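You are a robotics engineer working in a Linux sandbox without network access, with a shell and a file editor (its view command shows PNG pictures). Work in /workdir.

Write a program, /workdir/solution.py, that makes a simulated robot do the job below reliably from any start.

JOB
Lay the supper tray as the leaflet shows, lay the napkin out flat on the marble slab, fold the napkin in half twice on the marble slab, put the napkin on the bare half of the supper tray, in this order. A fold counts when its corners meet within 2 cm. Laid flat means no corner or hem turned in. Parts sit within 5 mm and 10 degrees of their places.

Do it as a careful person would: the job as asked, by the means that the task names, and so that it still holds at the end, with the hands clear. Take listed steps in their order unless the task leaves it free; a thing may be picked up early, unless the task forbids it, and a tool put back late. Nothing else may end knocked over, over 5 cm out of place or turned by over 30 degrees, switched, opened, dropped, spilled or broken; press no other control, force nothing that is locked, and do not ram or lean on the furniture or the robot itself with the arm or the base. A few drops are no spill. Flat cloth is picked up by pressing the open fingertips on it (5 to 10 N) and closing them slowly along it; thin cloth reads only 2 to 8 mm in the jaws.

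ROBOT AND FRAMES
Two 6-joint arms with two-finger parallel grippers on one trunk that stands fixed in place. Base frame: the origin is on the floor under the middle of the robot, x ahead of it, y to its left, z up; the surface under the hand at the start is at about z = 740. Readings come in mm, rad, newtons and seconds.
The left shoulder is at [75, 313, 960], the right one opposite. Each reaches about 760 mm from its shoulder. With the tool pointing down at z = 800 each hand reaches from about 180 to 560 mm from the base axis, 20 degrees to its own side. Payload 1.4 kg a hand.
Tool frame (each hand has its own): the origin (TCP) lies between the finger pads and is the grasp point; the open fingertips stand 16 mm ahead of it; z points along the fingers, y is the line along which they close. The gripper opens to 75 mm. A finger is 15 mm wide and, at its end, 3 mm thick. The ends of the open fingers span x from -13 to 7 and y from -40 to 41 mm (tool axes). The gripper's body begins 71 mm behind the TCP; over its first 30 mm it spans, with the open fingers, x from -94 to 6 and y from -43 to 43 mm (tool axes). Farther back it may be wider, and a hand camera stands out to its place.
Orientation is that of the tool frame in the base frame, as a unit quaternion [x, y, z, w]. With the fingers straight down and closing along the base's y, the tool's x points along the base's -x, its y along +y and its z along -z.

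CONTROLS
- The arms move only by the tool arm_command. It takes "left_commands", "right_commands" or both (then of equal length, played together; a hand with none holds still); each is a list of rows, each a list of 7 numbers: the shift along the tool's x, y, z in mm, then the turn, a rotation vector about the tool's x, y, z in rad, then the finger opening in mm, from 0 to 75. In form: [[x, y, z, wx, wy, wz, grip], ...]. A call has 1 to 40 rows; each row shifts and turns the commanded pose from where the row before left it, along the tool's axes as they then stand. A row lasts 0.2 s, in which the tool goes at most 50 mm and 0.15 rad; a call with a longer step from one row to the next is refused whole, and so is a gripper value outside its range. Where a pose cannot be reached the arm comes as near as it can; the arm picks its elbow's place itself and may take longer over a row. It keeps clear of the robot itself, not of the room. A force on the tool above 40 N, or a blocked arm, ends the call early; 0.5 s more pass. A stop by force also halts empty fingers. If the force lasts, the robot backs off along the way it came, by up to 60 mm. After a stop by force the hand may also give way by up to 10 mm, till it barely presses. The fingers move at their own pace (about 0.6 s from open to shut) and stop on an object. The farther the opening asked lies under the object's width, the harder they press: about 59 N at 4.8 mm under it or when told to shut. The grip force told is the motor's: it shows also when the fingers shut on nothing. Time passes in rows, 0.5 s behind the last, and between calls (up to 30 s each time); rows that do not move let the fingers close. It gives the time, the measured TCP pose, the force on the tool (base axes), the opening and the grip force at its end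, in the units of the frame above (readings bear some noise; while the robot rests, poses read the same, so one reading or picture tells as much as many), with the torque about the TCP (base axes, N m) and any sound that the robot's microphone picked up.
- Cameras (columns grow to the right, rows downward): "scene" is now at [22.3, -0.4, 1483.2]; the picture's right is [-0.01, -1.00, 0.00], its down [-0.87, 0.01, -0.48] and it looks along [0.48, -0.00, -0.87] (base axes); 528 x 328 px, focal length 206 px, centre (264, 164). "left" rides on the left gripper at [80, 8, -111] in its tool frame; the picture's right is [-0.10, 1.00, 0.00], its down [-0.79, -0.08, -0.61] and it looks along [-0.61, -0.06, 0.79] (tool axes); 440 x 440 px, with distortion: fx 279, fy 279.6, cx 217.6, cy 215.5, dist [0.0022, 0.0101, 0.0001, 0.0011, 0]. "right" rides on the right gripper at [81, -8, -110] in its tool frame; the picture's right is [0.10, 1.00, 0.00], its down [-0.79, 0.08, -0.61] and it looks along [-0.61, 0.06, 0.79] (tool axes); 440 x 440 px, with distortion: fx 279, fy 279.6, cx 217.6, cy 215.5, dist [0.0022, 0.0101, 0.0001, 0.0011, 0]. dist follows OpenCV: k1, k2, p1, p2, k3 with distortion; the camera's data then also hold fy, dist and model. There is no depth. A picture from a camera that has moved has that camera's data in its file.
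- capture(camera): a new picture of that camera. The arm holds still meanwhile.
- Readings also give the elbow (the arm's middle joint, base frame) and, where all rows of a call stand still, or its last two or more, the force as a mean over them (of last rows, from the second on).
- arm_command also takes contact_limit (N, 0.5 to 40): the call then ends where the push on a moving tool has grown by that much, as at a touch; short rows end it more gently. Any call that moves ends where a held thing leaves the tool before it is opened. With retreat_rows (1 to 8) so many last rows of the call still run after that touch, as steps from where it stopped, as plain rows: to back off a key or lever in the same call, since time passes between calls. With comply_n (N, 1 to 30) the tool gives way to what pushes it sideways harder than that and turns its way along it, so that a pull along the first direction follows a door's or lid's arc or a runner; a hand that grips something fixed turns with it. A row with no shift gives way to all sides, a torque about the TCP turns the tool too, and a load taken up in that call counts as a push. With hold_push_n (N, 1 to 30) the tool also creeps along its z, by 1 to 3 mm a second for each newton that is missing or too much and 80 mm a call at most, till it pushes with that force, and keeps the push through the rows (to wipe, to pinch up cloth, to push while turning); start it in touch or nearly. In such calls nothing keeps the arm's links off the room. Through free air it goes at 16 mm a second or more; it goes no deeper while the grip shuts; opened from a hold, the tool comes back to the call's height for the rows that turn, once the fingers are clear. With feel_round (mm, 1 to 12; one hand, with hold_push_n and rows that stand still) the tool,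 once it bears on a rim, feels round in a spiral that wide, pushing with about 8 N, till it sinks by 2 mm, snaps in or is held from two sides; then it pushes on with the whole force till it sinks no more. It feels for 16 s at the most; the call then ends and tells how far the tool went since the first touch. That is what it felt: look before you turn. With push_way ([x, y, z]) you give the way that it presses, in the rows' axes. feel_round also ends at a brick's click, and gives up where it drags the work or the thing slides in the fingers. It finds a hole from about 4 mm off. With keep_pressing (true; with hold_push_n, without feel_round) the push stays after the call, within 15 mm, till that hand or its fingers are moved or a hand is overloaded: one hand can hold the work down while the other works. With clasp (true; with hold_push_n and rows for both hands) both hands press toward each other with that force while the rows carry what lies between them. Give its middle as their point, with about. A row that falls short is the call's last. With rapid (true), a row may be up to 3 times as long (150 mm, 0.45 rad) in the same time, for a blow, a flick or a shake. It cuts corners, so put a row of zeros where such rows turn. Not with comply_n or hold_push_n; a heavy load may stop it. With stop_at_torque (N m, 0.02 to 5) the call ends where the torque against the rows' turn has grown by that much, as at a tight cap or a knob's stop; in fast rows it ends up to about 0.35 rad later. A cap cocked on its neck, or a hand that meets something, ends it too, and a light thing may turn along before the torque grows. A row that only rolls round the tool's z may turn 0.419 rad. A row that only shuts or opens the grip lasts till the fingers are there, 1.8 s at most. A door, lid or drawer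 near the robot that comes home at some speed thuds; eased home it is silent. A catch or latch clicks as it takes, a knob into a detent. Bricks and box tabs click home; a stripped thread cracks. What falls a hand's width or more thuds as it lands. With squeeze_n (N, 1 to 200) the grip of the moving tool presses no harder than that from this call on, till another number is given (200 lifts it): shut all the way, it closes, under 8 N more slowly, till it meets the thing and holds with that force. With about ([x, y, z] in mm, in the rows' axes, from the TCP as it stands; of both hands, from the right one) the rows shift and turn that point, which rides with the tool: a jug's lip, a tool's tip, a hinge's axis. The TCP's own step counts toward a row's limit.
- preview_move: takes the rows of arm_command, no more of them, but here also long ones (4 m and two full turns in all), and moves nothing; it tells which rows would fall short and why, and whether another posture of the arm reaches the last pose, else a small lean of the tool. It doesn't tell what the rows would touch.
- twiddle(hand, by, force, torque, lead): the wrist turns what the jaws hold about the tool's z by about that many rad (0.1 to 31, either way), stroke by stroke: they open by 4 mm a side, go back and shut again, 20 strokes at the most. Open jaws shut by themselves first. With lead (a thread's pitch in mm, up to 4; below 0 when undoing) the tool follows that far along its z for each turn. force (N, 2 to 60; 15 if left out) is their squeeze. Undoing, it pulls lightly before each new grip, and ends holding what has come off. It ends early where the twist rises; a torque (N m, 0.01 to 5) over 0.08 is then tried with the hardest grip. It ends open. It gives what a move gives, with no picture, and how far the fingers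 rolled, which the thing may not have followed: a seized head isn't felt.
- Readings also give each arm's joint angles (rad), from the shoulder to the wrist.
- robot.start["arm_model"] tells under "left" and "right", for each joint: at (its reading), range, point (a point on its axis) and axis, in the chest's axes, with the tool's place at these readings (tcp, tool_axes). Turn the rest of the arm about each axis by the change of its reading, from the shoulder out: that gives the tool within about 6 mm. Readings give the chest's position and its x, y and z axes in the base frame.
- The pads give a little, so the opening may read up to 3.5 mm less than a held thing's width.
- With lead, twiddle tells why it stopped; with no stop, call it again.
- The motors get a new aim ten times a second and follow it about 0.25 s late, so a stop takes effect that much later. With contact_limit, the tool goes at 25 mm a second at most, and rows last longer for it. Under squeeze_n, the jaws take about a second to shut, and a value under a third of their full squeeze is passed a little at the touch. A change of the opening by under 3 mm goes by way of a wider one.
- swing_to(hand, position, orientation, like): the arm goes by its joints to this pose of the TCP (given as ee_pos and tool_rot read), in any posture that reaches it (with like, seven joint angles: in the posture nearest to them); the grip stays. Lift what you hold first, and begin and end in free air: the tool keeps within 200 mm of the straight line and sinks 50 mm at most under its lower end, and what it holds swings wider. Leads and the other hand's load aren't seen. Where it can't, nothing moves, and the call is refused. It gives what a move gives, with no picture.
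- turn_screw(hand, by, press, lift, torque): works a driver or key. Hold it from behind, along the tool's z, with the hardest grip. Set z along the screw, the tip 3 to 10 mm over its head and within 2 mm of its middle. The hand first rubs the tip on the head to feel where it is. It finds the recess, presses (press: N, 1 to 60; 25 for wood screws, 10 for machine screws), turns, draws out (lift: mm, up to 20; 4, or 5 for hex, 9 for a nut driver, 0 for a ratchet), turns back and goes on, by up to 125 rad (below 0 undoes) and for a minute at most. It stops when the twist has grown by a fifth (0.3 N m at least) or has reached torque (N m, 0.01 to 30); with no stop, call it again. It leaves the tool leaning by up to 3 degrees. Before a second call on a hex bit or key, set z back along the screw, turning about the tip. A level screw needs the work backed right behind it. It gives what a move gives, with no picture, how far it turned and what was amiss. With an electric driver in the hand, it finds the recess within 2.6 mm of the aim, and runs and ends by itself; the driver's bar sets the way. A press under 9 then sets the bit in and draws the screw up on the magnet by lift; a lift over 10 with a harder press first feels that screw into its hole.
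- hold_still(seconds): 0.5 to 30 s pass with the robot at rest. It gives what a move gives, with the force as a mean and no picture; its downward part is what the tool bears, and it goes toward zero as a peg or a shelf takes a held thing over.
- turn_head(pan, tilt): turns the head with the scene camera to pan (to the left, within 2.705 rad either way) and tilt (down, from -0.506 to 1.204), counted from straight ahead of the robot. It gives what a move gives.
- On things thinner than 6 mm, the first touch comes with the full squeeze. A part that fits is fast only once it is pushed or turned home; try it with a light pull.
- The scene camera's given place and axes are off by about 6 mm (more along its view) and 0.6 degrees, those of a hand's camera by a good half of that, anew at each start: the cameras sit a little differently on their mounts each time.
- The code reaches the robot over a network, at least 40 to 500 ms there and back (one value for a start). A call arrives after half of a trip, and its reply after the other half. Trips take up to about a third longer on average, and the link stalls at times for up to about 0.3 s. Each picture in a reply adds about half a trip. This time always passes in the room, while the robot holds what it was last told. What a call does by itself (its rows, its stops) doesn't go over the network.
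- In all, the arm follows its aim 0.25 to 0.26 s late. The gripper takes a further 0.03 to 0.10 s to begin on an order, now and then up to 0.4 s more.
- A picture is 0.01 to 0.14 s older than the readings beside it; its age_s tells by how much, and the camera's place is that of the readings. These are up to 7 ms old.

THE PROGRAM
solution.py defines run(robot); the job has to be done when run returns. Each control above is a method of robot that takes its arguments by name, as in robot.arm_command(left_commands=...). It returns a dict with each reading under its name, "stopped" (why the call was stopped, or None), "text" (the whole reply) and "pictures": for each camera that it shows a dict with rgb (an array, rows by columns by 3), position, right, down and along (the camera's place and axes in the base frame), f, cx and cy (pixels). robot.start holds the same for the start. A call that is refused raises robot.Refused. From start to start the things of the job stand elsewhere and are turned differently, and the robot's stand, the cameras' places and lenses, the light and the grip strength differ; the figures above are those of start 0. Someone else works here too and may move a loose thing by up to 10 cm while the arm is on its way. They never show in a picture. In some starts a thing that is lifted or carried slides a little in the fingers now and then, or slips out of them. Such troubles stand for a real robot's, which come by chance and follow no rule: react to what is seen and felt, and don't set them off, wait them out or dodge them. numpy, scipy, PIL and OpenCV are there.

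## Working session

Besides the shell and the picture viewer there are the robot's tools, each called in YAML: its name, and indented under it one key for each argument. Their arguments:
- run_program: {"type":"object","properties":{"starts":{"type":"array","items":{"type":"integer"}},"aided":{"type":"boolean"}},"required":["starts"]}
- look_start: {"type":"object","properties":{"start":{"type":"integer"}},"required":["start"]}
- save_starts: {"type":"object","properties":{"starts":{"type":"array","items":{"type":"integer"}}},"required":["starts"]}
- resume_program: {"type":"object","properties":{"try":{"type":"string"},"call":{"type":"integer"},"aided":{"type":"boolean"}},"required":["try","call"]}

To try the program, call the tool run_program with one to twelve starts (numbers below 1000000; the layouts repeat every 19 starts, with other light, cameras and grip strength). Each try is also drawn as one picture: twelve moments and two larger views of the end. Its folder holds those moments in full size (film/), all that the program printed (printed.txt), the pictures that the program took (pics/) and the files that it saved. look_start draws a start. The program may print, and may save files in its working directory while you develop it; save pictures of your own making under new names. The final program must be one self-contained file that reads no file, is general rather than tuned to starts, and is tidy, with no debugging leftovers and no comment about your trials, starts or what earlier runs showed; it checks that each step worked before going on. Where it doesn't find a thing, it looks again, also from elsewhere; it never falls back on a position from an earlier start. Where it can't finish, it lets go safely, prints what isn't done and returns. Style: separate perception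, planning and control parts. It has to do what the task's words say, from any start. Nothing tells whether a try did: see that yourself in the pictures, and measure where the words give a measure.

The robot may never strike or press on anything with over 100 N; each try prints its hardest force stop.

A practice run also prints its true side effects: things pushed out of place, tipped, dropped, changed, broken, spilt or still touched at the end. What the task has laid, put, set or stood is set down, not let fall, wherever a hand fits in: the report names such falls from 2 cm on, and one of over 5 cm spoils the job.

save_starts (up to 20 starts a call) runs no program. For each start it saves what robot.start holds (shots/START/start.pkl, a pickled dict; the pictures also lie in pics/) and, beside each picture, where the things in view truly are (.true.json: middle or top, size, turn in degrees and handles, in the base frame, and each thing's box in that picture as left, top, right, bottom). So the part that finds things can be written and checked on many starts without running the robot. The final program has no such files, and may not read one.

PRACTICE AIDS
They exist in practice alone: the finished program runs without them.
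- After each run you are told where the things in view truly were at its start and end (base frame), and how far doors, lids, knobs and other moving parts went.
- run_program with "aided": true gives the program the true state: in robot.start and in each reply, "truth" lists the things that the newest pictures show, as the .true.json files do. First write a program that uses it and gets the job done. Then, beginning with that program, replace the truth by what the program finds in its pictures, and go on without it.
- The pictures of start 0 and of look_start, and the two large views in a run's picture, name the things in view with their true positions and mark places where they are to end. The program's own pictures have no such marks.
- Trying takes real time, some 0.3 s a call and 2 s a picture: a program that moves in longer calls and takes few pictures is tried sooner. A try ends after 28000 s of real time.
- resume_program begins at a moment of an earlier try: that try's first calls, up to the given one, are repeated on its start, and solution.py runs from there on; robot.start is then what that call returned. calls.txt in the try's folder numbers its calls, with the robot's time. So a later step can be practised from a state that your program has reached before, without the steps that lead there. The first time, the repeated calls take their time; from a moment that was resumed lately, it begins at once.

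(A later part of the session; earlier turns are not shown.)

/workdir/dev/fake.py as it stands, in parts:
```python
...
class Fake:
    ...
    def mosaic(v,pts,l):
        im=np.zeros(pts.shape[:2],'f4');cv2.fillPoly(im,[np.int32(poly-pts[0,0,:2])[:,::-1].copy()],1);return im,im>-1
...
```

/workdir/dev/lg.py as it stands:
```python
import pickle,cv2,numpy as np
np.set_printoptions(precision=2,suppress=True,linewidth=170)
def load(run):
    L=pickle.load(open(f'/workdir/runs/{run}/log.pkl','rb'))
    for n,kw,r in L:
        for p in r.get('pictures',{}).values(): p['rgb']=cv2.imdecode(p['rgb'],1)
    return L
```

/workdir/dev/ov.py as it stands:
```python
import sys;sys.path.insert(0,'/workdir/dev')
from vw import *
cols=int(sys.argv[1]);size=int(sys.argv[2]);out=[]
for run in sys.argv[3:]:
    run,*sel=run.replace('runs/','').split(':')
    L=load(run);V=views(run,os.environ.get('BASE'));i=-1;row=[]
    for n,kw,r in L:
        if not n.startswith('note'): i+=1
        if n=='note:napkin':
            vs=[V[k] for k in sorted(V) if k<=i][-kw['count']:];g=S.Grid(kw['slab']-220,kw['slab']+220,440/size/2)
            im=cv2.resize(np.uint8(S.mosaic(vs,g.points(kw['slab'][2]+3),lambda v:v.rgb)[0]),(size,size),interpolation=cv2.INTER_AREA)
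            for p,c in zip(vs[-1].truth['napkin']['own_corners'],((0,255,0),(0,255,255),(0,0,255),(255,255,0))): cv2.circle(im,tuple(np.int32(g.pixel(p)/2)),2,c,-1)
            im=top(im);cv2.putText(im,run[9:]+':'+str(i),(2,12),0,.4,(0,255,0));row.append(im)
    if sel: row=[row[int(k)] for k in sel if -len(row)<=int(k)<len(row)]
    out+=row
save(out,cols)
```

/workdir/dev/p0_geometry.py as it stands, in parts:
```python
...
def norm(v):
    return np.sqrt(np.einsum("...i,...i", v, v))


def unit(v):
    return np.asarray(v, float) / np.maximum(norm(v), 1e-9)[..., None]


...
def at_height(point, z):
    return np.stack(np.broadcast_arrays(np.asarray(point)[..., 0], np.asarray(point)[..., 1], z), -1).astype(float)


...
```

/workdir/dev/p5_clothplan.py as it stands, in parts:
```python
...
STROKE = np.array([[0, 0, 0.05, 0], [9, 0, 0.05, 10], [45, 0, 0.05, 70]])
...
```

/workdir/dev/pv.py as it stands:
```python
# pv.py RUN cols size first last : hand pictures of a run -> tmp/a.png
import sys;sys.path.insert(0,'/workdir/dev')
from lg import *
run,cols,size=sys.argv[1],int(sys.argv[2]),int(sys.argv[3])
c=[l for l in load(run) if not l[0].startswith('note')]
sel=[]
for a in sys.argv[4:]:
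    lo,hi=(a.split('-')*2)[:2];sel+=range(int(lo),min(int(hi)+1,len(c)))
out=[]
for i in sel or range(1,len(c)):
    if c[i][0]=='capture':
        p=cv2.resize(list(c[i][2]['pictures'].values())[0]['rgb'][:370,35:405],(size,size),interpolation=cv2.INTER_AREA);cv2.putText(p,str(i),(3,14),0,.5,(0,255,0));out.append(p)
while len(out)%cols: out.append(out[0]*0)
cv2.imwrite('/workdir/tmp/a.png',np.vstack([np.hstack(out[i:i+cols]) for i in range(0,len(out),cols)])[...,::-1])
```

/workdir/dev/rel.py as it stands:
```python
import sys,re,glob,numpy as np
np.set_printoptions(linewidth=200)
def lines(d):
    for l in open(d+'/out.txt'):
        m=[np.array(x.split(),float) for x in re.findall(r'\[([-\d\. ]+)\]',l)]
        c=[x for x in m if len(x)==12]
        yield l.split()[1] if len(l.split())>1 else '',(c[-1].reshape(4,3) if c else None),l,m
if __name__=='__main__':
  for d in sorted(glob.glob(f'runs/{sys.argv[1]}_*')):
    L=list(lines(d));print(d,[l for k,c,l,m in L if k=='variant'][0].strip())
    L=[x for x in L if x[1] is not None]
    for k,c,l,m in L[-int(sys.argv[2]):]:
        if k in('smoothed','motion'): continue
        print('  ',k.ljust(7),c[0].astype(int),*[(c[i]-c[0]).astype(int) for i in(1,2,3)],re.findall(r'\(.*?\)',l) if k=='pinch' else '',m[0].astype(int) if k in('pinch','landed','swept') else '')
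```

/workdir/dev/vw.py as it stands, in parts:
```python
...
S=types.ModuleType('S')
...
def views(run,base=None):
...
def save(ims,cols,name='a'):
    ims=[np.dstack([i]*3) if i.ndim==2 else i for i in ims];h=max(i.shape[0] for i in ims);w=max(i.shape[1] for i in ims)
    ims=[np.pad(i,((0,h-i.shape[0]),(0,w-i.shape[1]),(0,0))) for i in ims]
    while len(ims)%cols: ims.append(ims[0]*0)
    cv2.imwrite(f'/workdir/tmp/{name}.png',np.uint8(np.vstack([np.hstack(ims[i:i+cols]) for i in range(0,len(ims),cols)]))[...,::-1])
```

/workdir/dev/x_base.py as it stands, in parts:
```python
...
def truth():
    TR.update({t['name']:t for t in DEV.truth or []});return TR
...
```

View /workdir/tmp/a.png

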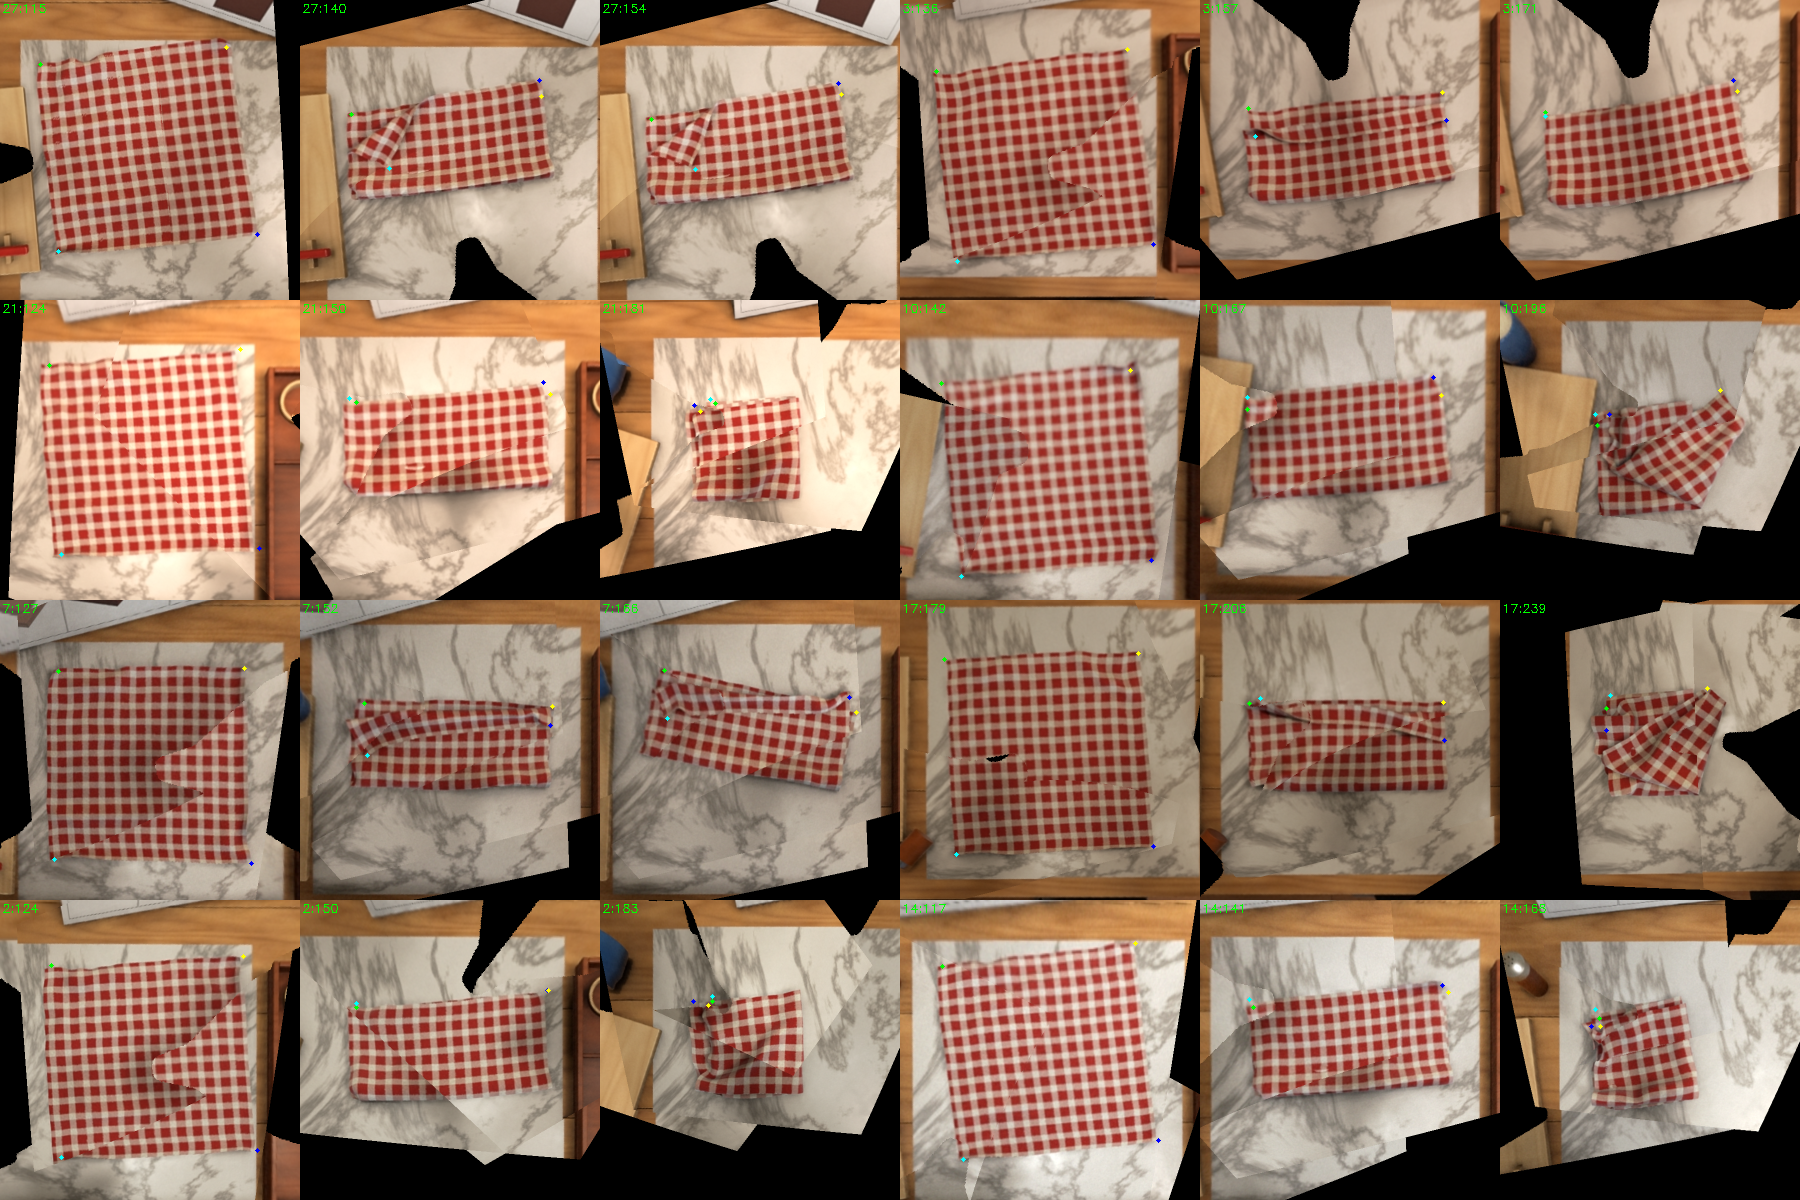

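```bash
cd /workdir && for s in 22 26; do echo == $s; grep -E 'pinch|landed|TROUB|LOOK' runs/034_start$s/out.txt | cut -c1-140 | tail -n +4 | head -16; done; echo; sed -n 5,13p runs/034_start17/out.txt | cut -c1-300;  sed -n 5,8p runs/034_start13/out.txt | cut -c1-300; python3 dev/ov.py 8 230 034_start22:1:2:3:4:6:7:8:9 034_start26:1:2:3:4:5:6:7 034_start8:3 034_start17:1:2:3:4:5:6  034_start10:2:3 034_start13:1:2:3:4:6 034_start3:2:3:4 034_start27:2 034_start7:2 034_start2:2 034_start8:2
```

```text
== 22
62 pinch [(2.2, 98, -19), (1.9, 106, 39)] [326 351  12 356 245  12] [468 415   3 457 303   1 357 194  17 324 394   8] 0.39 793.0
70 landed [273 382  14 281 193  19] [90, 74] [ -7. -11.   4.   1.  13.   9.] [523 421   1 528 254  26 264 141  12 273 424   7] 0.69 769.0
84 LOOK 0.76 [299 169 275 287] [20  4  5  6  8  4 12  8] [519 423   1 525 263  24 262 142   5 273 427   4] 0.76 768.0
93 pinch [(2.2, 2, 9), (1.9, 51, 10)] [521 237  10 268 166  11] [517 421   1 526 252  25 263 158  25 269 416   4] 0.7 766.0
96 landed [278 425   9 282 147  12] [90, 119] [-2. -2. -1.  2.  1.  2.] [475 461   1 238 419   1 284 139  26 529 187  12] 0.85 766.0
109 LOOK 0.88 [282 283 237 292] [ 4  8  4 12  3  3  3  5] [475 463   1 240 417   2 238 133   6 526 188  12] 0.88 764.0
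121 LOOK 0.93 [299 288 242 295] [ 8  9 14  7  2  3  2  3] [472 459   1 233 416   3 240 123   7 526 183  11] 0.91 764.0
121 TROUBLE the napkin can't be reached there [None, None]
125 LOOK 0.92 [292 286 244 294] [5 8 4 8 3 2 4 2] [472 459   1 233 416   3 240 123   7 526 183  11] 0.91 764.0
134 pinch [(1.8, 10, 13), (1.9, 90, 10)] [510 194   9 257 148  10] [480 450   1 230 412   2 257 140   9 511 195  27] 0.86 770.0
137 landed [280 421   9 286 157  14] [90, 147] [-0. -6. -1.  6. 12.  4.] [538 390   1 494 116   1 288 154  11 279 422  27] 0.83 773.0
151 LOOK 0.83 [235 271 265 289] [ 6 13 10  3  7  4  4 12] [536 381   1 483 116   1 269 133   1 268 409  25] 0.84 765.0
162 LOOK 0.85 [238 271 271 292] [ 8 13  9  6 11  4  3 11] [536 380   1 483 116   1 273 140   2 255 412   1] 0.85 763.0
174 LOOK 0.85 [236 277 270 288] [ 5 20  9  5  8  3  2 13] [539 380   1 487 116   1 281 141   2 257 415   1] 0.85 762.0
182 pinch [(1.8, 56, 0), (2.2, -43, -9)] [469 150   9 262 171  10] [535 376   1 468 138  14 273 155  16 253 411   1] 0.83 779.0
185 landed [275 400  12 285 177  17] [135, 60] [-5. -7.  2.  5. 12.  7.] [472 453   1 288 396  16 286 185  30 497 166   5] 0.71 782.0
== 26
62 pinch [(2.0, 100, -20), (1.6, 92, 30)] [336 323  11 408 191  10] [478 421   3 471 303   1 410 180  14 330 351  17] 0.42 791.0
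68 landed [276 388  12 280 186  15] [90, 52] [-4. -9.  2.  0. 13.  5.] [528 475   1 550 196   1 275 179  19 267 401  17] 0.81 770.0
82 LOOK 0.89 [286 273 287 249] [ 6  6 14  4  3  3  7  2] [528 475   1 549 197   1 262 179   6 259 409   7] 0.87 766.0
91 pinch [(2.0, 2, 14), (2.0, 42, 15)] [531 219   8 277 208  13] [528 475   1 547 219   8 264 192  23 259 400   8] 0.82 771.0
94 landed [277 419   9 284 153  15] [90, 135] [-3. -6. -1.  3.  8.  5.] [526 410   6 278 431   9 292 141  27 504 126   8] 0.85 769.0
106 LOOK 0.97 [299 284 272 285] [ 8 10  7  6  3  4  6  6] [526 410   5 250 431  15 218 144   6 501 126   8] 0.96 755.0
125 LOOK 0.97 [297 283 275 288] [ 5 10  1  4  4  9  5  2] [527 408   5 251 434  15 211 146   2 496 125   8] 0.95 755.0
133 TROUBLE the fingers closed on nothing [None, None]
134 landed [247 397   1] [79] [-15.   2. -11.] [526 412   5 250 435  18 210 146   2 496 127   8] 0.97 758.0
148 LOOK 0.99 [290 285 290 288] [0 9 0 9 3 8 3 2] [511 426   5 226 448  14 198 155   2 484 140   8] 0.98 754.0
151 TROUBLE a hand was stopped [None, None]
161 LOOK 0.99 [287 284 290 290] [1 8 1 8 3 8 3 2] [511 426   5 226 448  14 198 155   2 484 140   8] 0.98 754.0
171 TROUBLE the fingers closed on nothing [None, None]
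172 landed [225 408   6] [76] [-12.   1.  -6.] [499 439   5 232 445  19 196 167   1 480 152   8] 0.96 761.0
186 LOOK 0.99 [289 286 288 289] [ 5 10  1  9  3  7  4  2] [486 451   4 203 459  16 190 168   1 474 164   8] 0.99 756.0

54 LOOK 0.46 [219 142 235 224] [33  2  6 12 13  9 14 14] [461 331   1 472 183   1 394  63  11 314 233   9] 0.46 791.0
62 TROUBLE the fingers closed on nothing [None, None]
63 landed [336 210  13] [110] [ 0. -1.  1.] [461 331   1 470 183   1 384  60   9 328 240  21] 0.44 790.0
65 swept [299 219  10] [461 331   1 470 183   1 385  60   9 313 239   8] 0.46 790.0
71 LOOK 0.45 [201 147 222 234] [28  7  2  6 11  7 22 10] [461 331   1 470 183   1 385  60   9 313 239   8] 0.46 790.0
80 TROUBLE the fingers closed on nothing [None, None]
81 landed [338 221  11] [104] [ 1. -1. -1.] [463 331   1 466 181   1 388  58  11 333 251  16] 0.46 788.0
83 swept [301 235  11] [463 331   1 466 181   1 388  58  11 312 246   9] 0.48 788.0
89 LOOK 0.47 [197 147 232 250] [25  3  1 22 10 11 12 13] [463 331   1 466 181   1 388  58  11 312 246   9] 0.48 788.0
54 LOOK 0.46 [193 152 271 231] [23  2 24 27  6 14  8 13] [461 376   1 470 262   0 406 127  11 315 303  10] 0.45 792.0
62 pinch [(1.4, 101, -20), (1.8, 119, 35)] [335 279  12 395 174  14] [461 377   1 470 261   1 408 132   8 314 314  23] 0.41 789.0
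68 TROUBLE the napkin slipped, or a hand was stopped ['stopped in row 38 (left hand): the force on the tool passed its limit at 43 N (the readings are from after the stop); the commanded pose is now the measured one', 'stopped in row 38 (left hand): the force on the tool passed its limit at 43 N (th
68 landed [309 346  56] [88] [-0. -1. -1.] [527 364   1 507 155   1 270 142  23 305 415  57] 0.71 808.0
```

View /workdir/tmp/a.png

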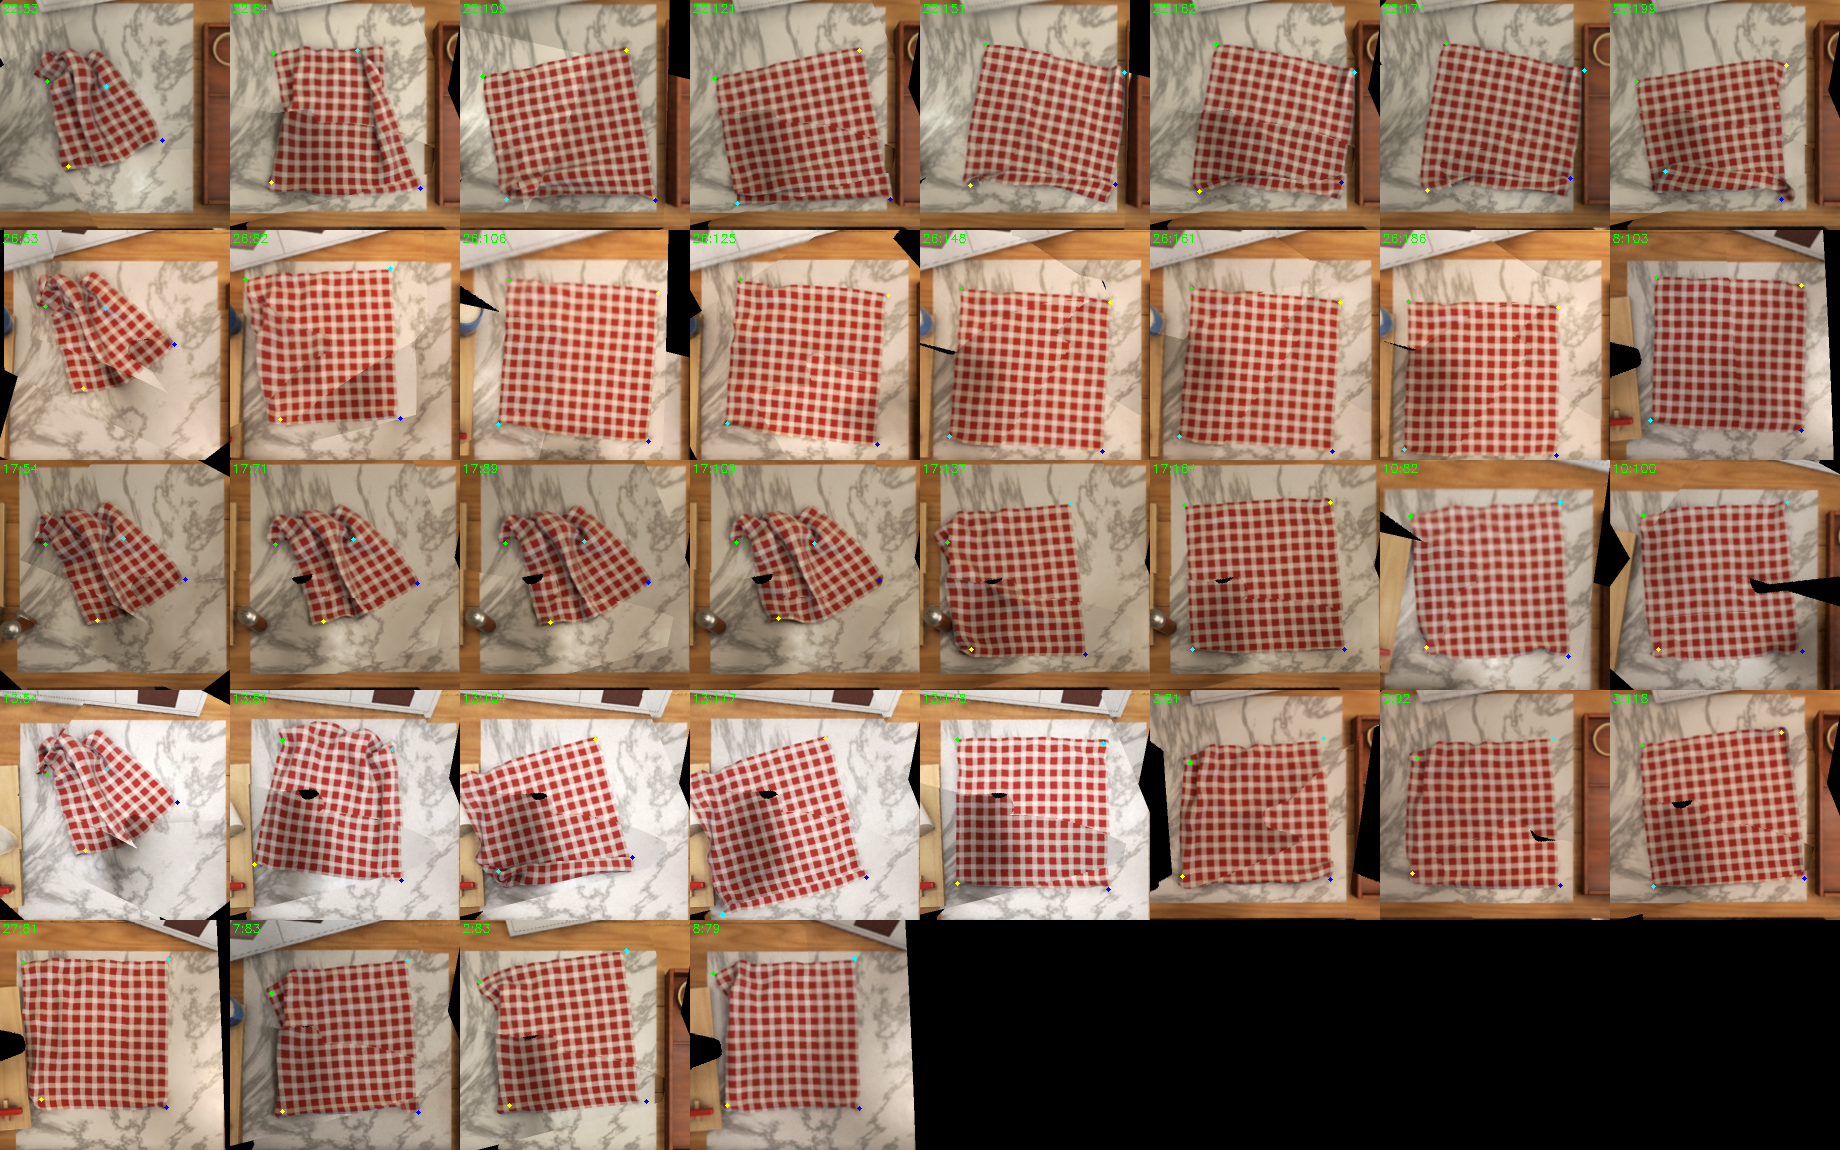

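```bash
cd /workdir
cat dev/vw.py; sed -n '/^class View/,/^def find_fingertips/p' dev/p1_views.py; grep -n -A22 '^class Grid' dev/p*.py | cut -d- -f3-; grep -n -A14 '^def mosaic' dev/p*.py | cut -d- -f3-
```

```text
# offline: calibrated Views of a run
import sys,pickle,importlib,types;sys.path.insert(0,'/workdir/dev')
from lg import *
import glob,os
S=types.ModuleType('S')
exec(compile(''.join(open(f).read() for f in sorted(glob.glob('/workdir/dev/p[0-9]*.py'))),'S','exec'),S.__dict__)
S.P=lambda *a:print(*a,end=' ')
def views(run,base=None):
    L=load(run);B=load(base) if base else L
    M={s:S.ArmModel(B[0][2],s) for s in('left','right')};er=[kw for n,kw,r in B if n=='note:models'][-1]
    old=len(er['left']['errors'])<20
    for s in M: M[s].errors=M[s].errors if old else er[s]['errors']
    V={};i=-1;T={}
    for n,kw,r in L:
        if n.startswith('note'): continue
        i+=1;T={**T,**{t['name']:t for t in r.get('truth') or []}}
        if n=='capture' and kw['camera']!='scene':
            s=kw['camera'];v=V[i]=S.View(r['pictures'][s],M[s],np.array(last[s+'_joint angles'])[S.JOINTS],last[s+'_opening']);v.truth=T
        elif 'left_joint angles' in r: last=r
    for s in M: M[s].white=S.find_white([V[k] for k in V if k<=37 and V[k].model.side==s])
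    if old:
        W=[V[k] for k in V if k<=37];cal=S.Calibration(M.values())
        for w in W: cal.add(w)
        for m in M.values(): cal.tips[m.side]=S.find_fingertips([w for w in W if w.model is m and w.opening>70])
        cal.solve();tb=S.Table(W);cal.decks=[tb.board,S.Box(tb.tray.middle-[0,0,7],[160,105,4],tb.tray.axes)];cal.solve((2,1.2,.8,.6,.6,.6))
        for w in V.values(): w.locate()
    return V
def top(im): return np.ascontiguousarray(im[::-1,::-1])
def save(ims,cols,name='a'):
    ims=[np.dstack([i]*3) if i.ndim==2 else i for i in ims];h=max(i.shape[0] for i in ims);w=max(i.shape[1] for i in ims)
    ims=[np.pad(i,((0,h-i.shape[0]),(0,w-i.shape[1]),(0,0))) for i in ims]
    while len(ims)%cols: ims.append(ims[0]*0)
    cv2.imwrite(f'/workdir/tmp/{name}.png',np.uint8(np.vstack([np.hstack(ims[i:i+cols]) for i in range(0,len(ims),cols)]))[...,::-1])
class View:
    """A hand camera's picture and where it was taken from."""

    # warmth = log(R / B) and redness = log(R B / G^2) beside those of the marble, and the spread of each
    COLOURS = {"white": (0.04, -0.02, 0.13, 0.05), "pale": (0.44, -0.11, 0.09, 0.045), "wood": (0.77, -0.16, 0.1, 0.05),
               "tray": (0.8, 0.18, 0.14, 0.055), "brown": (1.3, 0, 0.19, 0.12), "red": (1.25, 0.9, 0.3, 0.2),
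               "gold": (1.55, -0.95, 0.35, 0.22), "blue": (-0.75, 0.05, 0.3, 0.15)}

    def __init__(self, picture, model, q, opening):
        self.rgb = np.ascontiguousarray(picture["rgb"])
        self.matrix = np.array([[picture["f"], 0, picture["cx"]],
                                [0, picture.get("fy", picture["f"]), picture["cy"]], [0, 0, 1]])
        self.dist = np.array(picture.get("dist", np.zeros(5)), float)
        self.model, self.q, self.opening = model, q, opening
        self.slack = np.zeros(6)
        self.locate()
        logs = np.log(blur(self.rgb, 0.7) + 6)
        self.warmth, self.redness = logs @ np.float32([1, 0, -1]), logs @ np.float32([1, -2, 1])

    def locate(self):
        self.tool = self.model.pose(self.q + self.slack)
        self.place, self.axes = self.model.camera(self.q + self.slack)

    def shift(self, offset):
        self.place, self.tool = self.place + offset, (self.tool[0] + offset, self.tool[1])

    def project(self, points):
        return self.pixels((np.asarray(points) - self.place) @ self.axes)

    def pixels(self, local):
        depth = np.maximum(local[..., 2], 1.0)
        x, y = local[..., 0] / depth, local[..., 1] / depth
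        k1, k2, p1, p2 = self.dist[:4]
        r2 = x * x + y * y
        near = r2 < 4
        radial = 1 + near * (k1 * r2 + k2 * r2 * r2)
        u = x * radial + near * (2 * p1 * x * y + p2 * (r2 + 2 * x * x))
        v = y * radial + near * (p1 * (r2 + 2 * y * y) + 2 * p2 * x * y)
        return np.stack([u, v], -1) * self.matrix.diagonal()[:2] + self.matrix[:2, 2]

    def local_rays(self, pixels):
        flat = cv2.undistortPoints(np.array(pixels, float).reshape(-1, 1, 2), self.matrix, self.dist)
        return np.c_[flat.reshape(-1, 2), np.ones(len(flat))].reshape(np.shape(pixels)[:-1] + (3,))

    def on_level(self, pixels, z=TABLE_Z):
        rays = self.local_rays(pixels) @ self.axes.T
        return self.place + rays * ((z - self.place[2]) / np.minimum(rays[..., 2:], -1e-3))

    @cached_property
    def shows(self):
        """For each colour, how likely each pixel is of it."""
        warmth, redness = self.warmth - self.model.white[0], self.redness - self.model.white[1]
        odds = np.float32([(1 + ((warmth - w) / dw) ** 2 / 4 + ((redness - r) / dr) ** 2 / 4) ** -3
                           for w, r, dw, dr in self.COLOURS.values()])
        shares = dict(zip(self.COLOURS, odds / odds.sum(0)))
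        lit = np.clip(blur(self.rgb[..., 1], 0.7) / 30 - 1, 0, 1)
        shares["blue"] += 0.5 * (1 - lit) * shares["white"]
        shares["white"] *= lit
        shares["glossy"] = shares["white"] + 0.6 * shares["pale"] + 0.3 * shares["wood"]     # it mirrors the wood
        shares["brown"] += shares["tray"] * np.clip(1 - 3 * cv2.blur(shares["tray"], (91, 91)), 0, 0.8)    # unless it is the tray
        return shares

    @cached_property
    def clear(self):
        return self.free(4)

    def free(self, margin=2):
        """1 where the picture shows something else than the own gripper."""
        mask = np.zeros(self.rgb.shape[:2], np.uint8)
        for hull in hand_hulls(self.opening):
            pixels = self.project(hull @ self.tool[1].T + self.tool[0])
            cv2.fillConvexPoly(mask, cv2.convexHull(np.int32(np.round(pixels))), 1)
        return 1 - cv2.dilate(mask, disc(margin))


def mosaic(views, points, layer):
    """A layer's values at the points, each from the view that sees it best, and which points are seen at all."""
    values, best = 0.0, np.zeros(points.shape[:-1])
    for view in views:
        pixels, rays = view.project(points), view.place - points
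        merit = (sample(np.float32(view.free(8)), pixels) > 0.99) * rays[..., 2] ** 2 / norm(rays) ** 3
        more = sample(layer(view), pixels)
        values = np.where((merit > best).reshape(best.shape + (1,) * (more.ndim - best.ndim)), more, values)
        best = np.maximum(best, merit)
    return values, best > 0


def find_white(views):
    """Warmth and redness that the marble has for this camera."""
    tints = np.concatenate([np.dstack([v.warmth, v.redness])[(v.clear > 0) & (v.rgb[..., 1] > 100)] for v in views])
    white = np.array([0.17, -0.03])
    for width in (0.2, 0.12, 0.08):
        white = np.median(tints[(np.abs(tints - white) < width).all(1)], 0)
    return np.float32(white)


def find_fingertips(views):
dev/p1_views.py:7:class Grid:
    """A level raster; rows run along x, columns along y."""

    def __init__(self, low, high, step=1.0):
        self.low, self.step = np.asarray(low, float)[:2], step
        self.shape = tuple(np.ceil((np.asarray(high)[:2] - self.low) / step).astype(int))

    def points(self, z=TABLE_Z):
        x, y = np.indices(self.shape) * self.step + self.low[:, None, None]
        return np.stack([x, y, np.full(self.shape, z)], -1)

    def place(self, pixels):
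        return np.asarray(pixels, float)[..., ::-1] * self.step + self.low

    def pixel(self, places):
        return ((np.asarray(places)[..., :2] - self.low) / self.step)[..., ::-1]


def sample(image, pixels, outside=0):
    """The image's values at pixels of any shape."""
    flat = np.asarray(pixels, np.float32).reshape(-1, 2)
    padded = np.resize(flat, (len(flat) // 512 + 1, 512, 2))
    values = cv2.remap(image, padded, None, cv2.INTER_LINEAR, borderValue=(outside,) * 4)
dev/p1_views.py:116:def mosaic(views, points, layer):
    """A layer's values at the points, each from the view that sees it best, and which points are seen at all."""
    values, best = 0.0, np.zeros(points.shape[:-1])
    for view in views:
        pixels, rays = view.project(points), view.place - points
        merit = (sample(np.float32(view.free(8)), pixels) > 0.99) * rays[..., 2] ** 2 / norm(rays) ** 3
        more = sample(layer(view), pixels)
        values = np.where((merit > best).reshape(best.shape + (1,) * (more.ndim - best.ndim)), more, values)
        best = np.maximum(best, merit)
    return values, best > 0


def find_white(views):
    """Warmth and redness that the marble has for this camera."""
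    tints = np.concatenate([np.dstack([v.warmth, v.redness])[(v.clear > 0) & (v.rgb[..., 1] > 100)] for v in views])
```

```bash
cd /workdir && cat >> dev/vw.py <<'E'
def looks(run):
    """(call, views, middle, true corners) of each overview; cached"""
    L=load(run);V=views(run);i=-1;out=[]
    for n,kw,r in L:
        if not n.startswith('note'): i+=1
        if n=='note:napkin':
            vs=[V[k] for k in sorted(V) if k<=i][-kw['count']:];out.append((i,vs,kw['slab'],np.array(vs[-1].truth['napkin']['own_corners']),vs[-1].truth['napkin']['lies_open']))
    return out
E
cat > tmp/ph.py <<'E'
import sys;sys.path.insert(0,'/workdir/dev')
from vw import *
ims=[]
for run in ('033_start40','033_start48','033_start64','034_start14'):
    i,vs,m,C,o=[l for l in looks(run) if l[4]>.93][0]
    a,b=np.meshgrid(np.arange(-20,308)/288,np.arange(-20,308)/288,indexing='ij')
    # rigid frame from the right side (c1,c2)
    u=S.unit(S.at_height(C[2]-C[1],0));v=np.cross(u,S.UP);v*=np.sign(v@(C[0]-C[1]))
    pts=S.at_height(C[1],741)+288*(a[...,None]*u+b[...,None]*v)
    red,seen=S.mosaic(vs,pts,lambda v:v.redness);im=np.uint8(S.mosaic(vs,pts,lambda v:v.rgb)[0]);im=cv2.resize(im,None,fx=1.4,fy=1.4)
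    for c in C: cv2.circle(im,(int(((c-C[1])@v+20.5)*1.4),int(((c-C[1])@u+20.5)*1.4)),2,(0,0,255),-1)
    ims.append(im)
    x=np.arange(-20,308)
    for name,prof in (('u',red[:,30:80].mean(1)),('v',red[30:80].mean(0))):
        w=(x>10)&(x<270);per=np.arange(20,28,.05);z=((prof-prof[w].mean())[w]*np.exp(2j*np.pi*x[w]/per[:,None])).sum(1);k=abs(z).argmax()
        print(run,name,round(per[k],2),'first dark centre',round(np.angle(z[k])/2/np.pi*per[k]%per[k],1),len(vs))
save(ims,4)
E
python3 tmp/ph.py
```

```text
033_start40 u 23.5 first dark centre 0.7 2
033_start40 v 22.65 first dark centre 20.7 2
033_start48 u 23.55 first dark centre 19.6 2
033_start48 v 23.0 first dark centre 12.8 2
033_start64 u 23.9 first dark centre 21.0 2
033_start64 v 22.6 first dark centre 14.1 2
034_start14 u 23.85 first dark centre 0.8 2
034_start14 v 22.75 first dark centre 18.2 2
```

View /workdir/tmp/a.png

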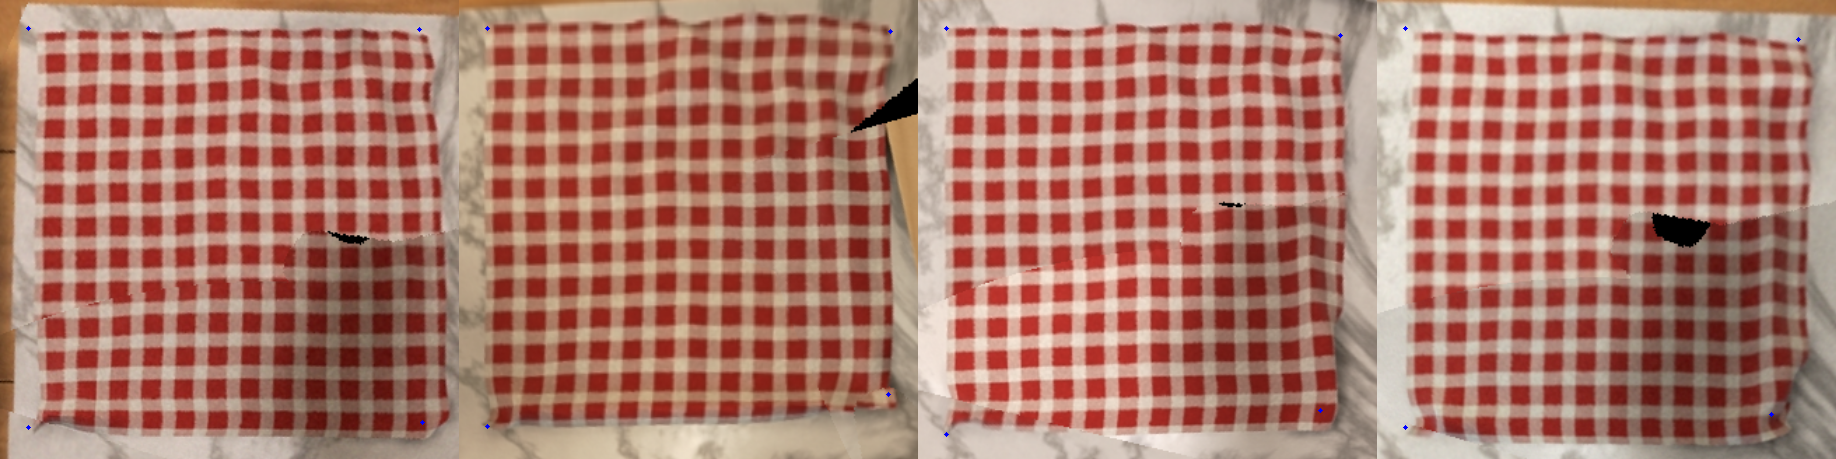

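```bash
cd /workdir && cat > tmp/sz.py <<'E'
import sys,glob,numpy as np;sys.path.insert(0,'/workdir/dev')
from rel import lines
s=[];d=[]
for r in glob.glob('runs/03[34]_*')+glob.glob('runs/02[89]_*'):
    for k,c,l,m in lines(r):
        if c is not None: s.append(np.linalg.norm(c-np.roll(c,-1,0),axis=1));d.append(np.linalg.norm(c[:2]-c[2:],axis=1))
print(np.percentile(s,[80,90,97,99.5,100],axis=0).round(),np.percentile(d,[80,90,97,99.5,100],axis=0).round())
E
python3 tmp/sz.py; python3 -c "
import json,glob
for t in json.load(open(glob.glob('/workdir/shots/2/pics/*scene.true.json')[0]))['things']:
    if t['name']=='napkin': print(t)"; python3 dev/pv.py 034_start14 3 620 117 130-131 141 161-163
```

```text
[[277. 284. 274. 279.]
 [284. 289. 283. 283.]
 [289. 293. 287. 285.]
 [292. 295. 292. 290.]
 [293. 298. 298. 294.]] [[388. 370.]
 [403. 385.]
 [408. 396.]
 [411. 405.]
 [414. 408.]]
{'name': 'napkin', 'centre': [332.0, 313.0, 758.0], 'corners': [[205.0, 359.0, 741.0], [257.0, 224.0, 741.0], [419.0, 300.0, 761.0], [409.0, 391.0, 741.0]], 'top_z': 800.0, 'own_corners': [[353.0, 391.0, 741.0], [363.0, 266.0, 741.0], [297.0, 211.0, 741.0], [220.0, 359.0, 741.0]], 'lies_open': 0.32, 'box': [137, 164, 208, 229]}
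```

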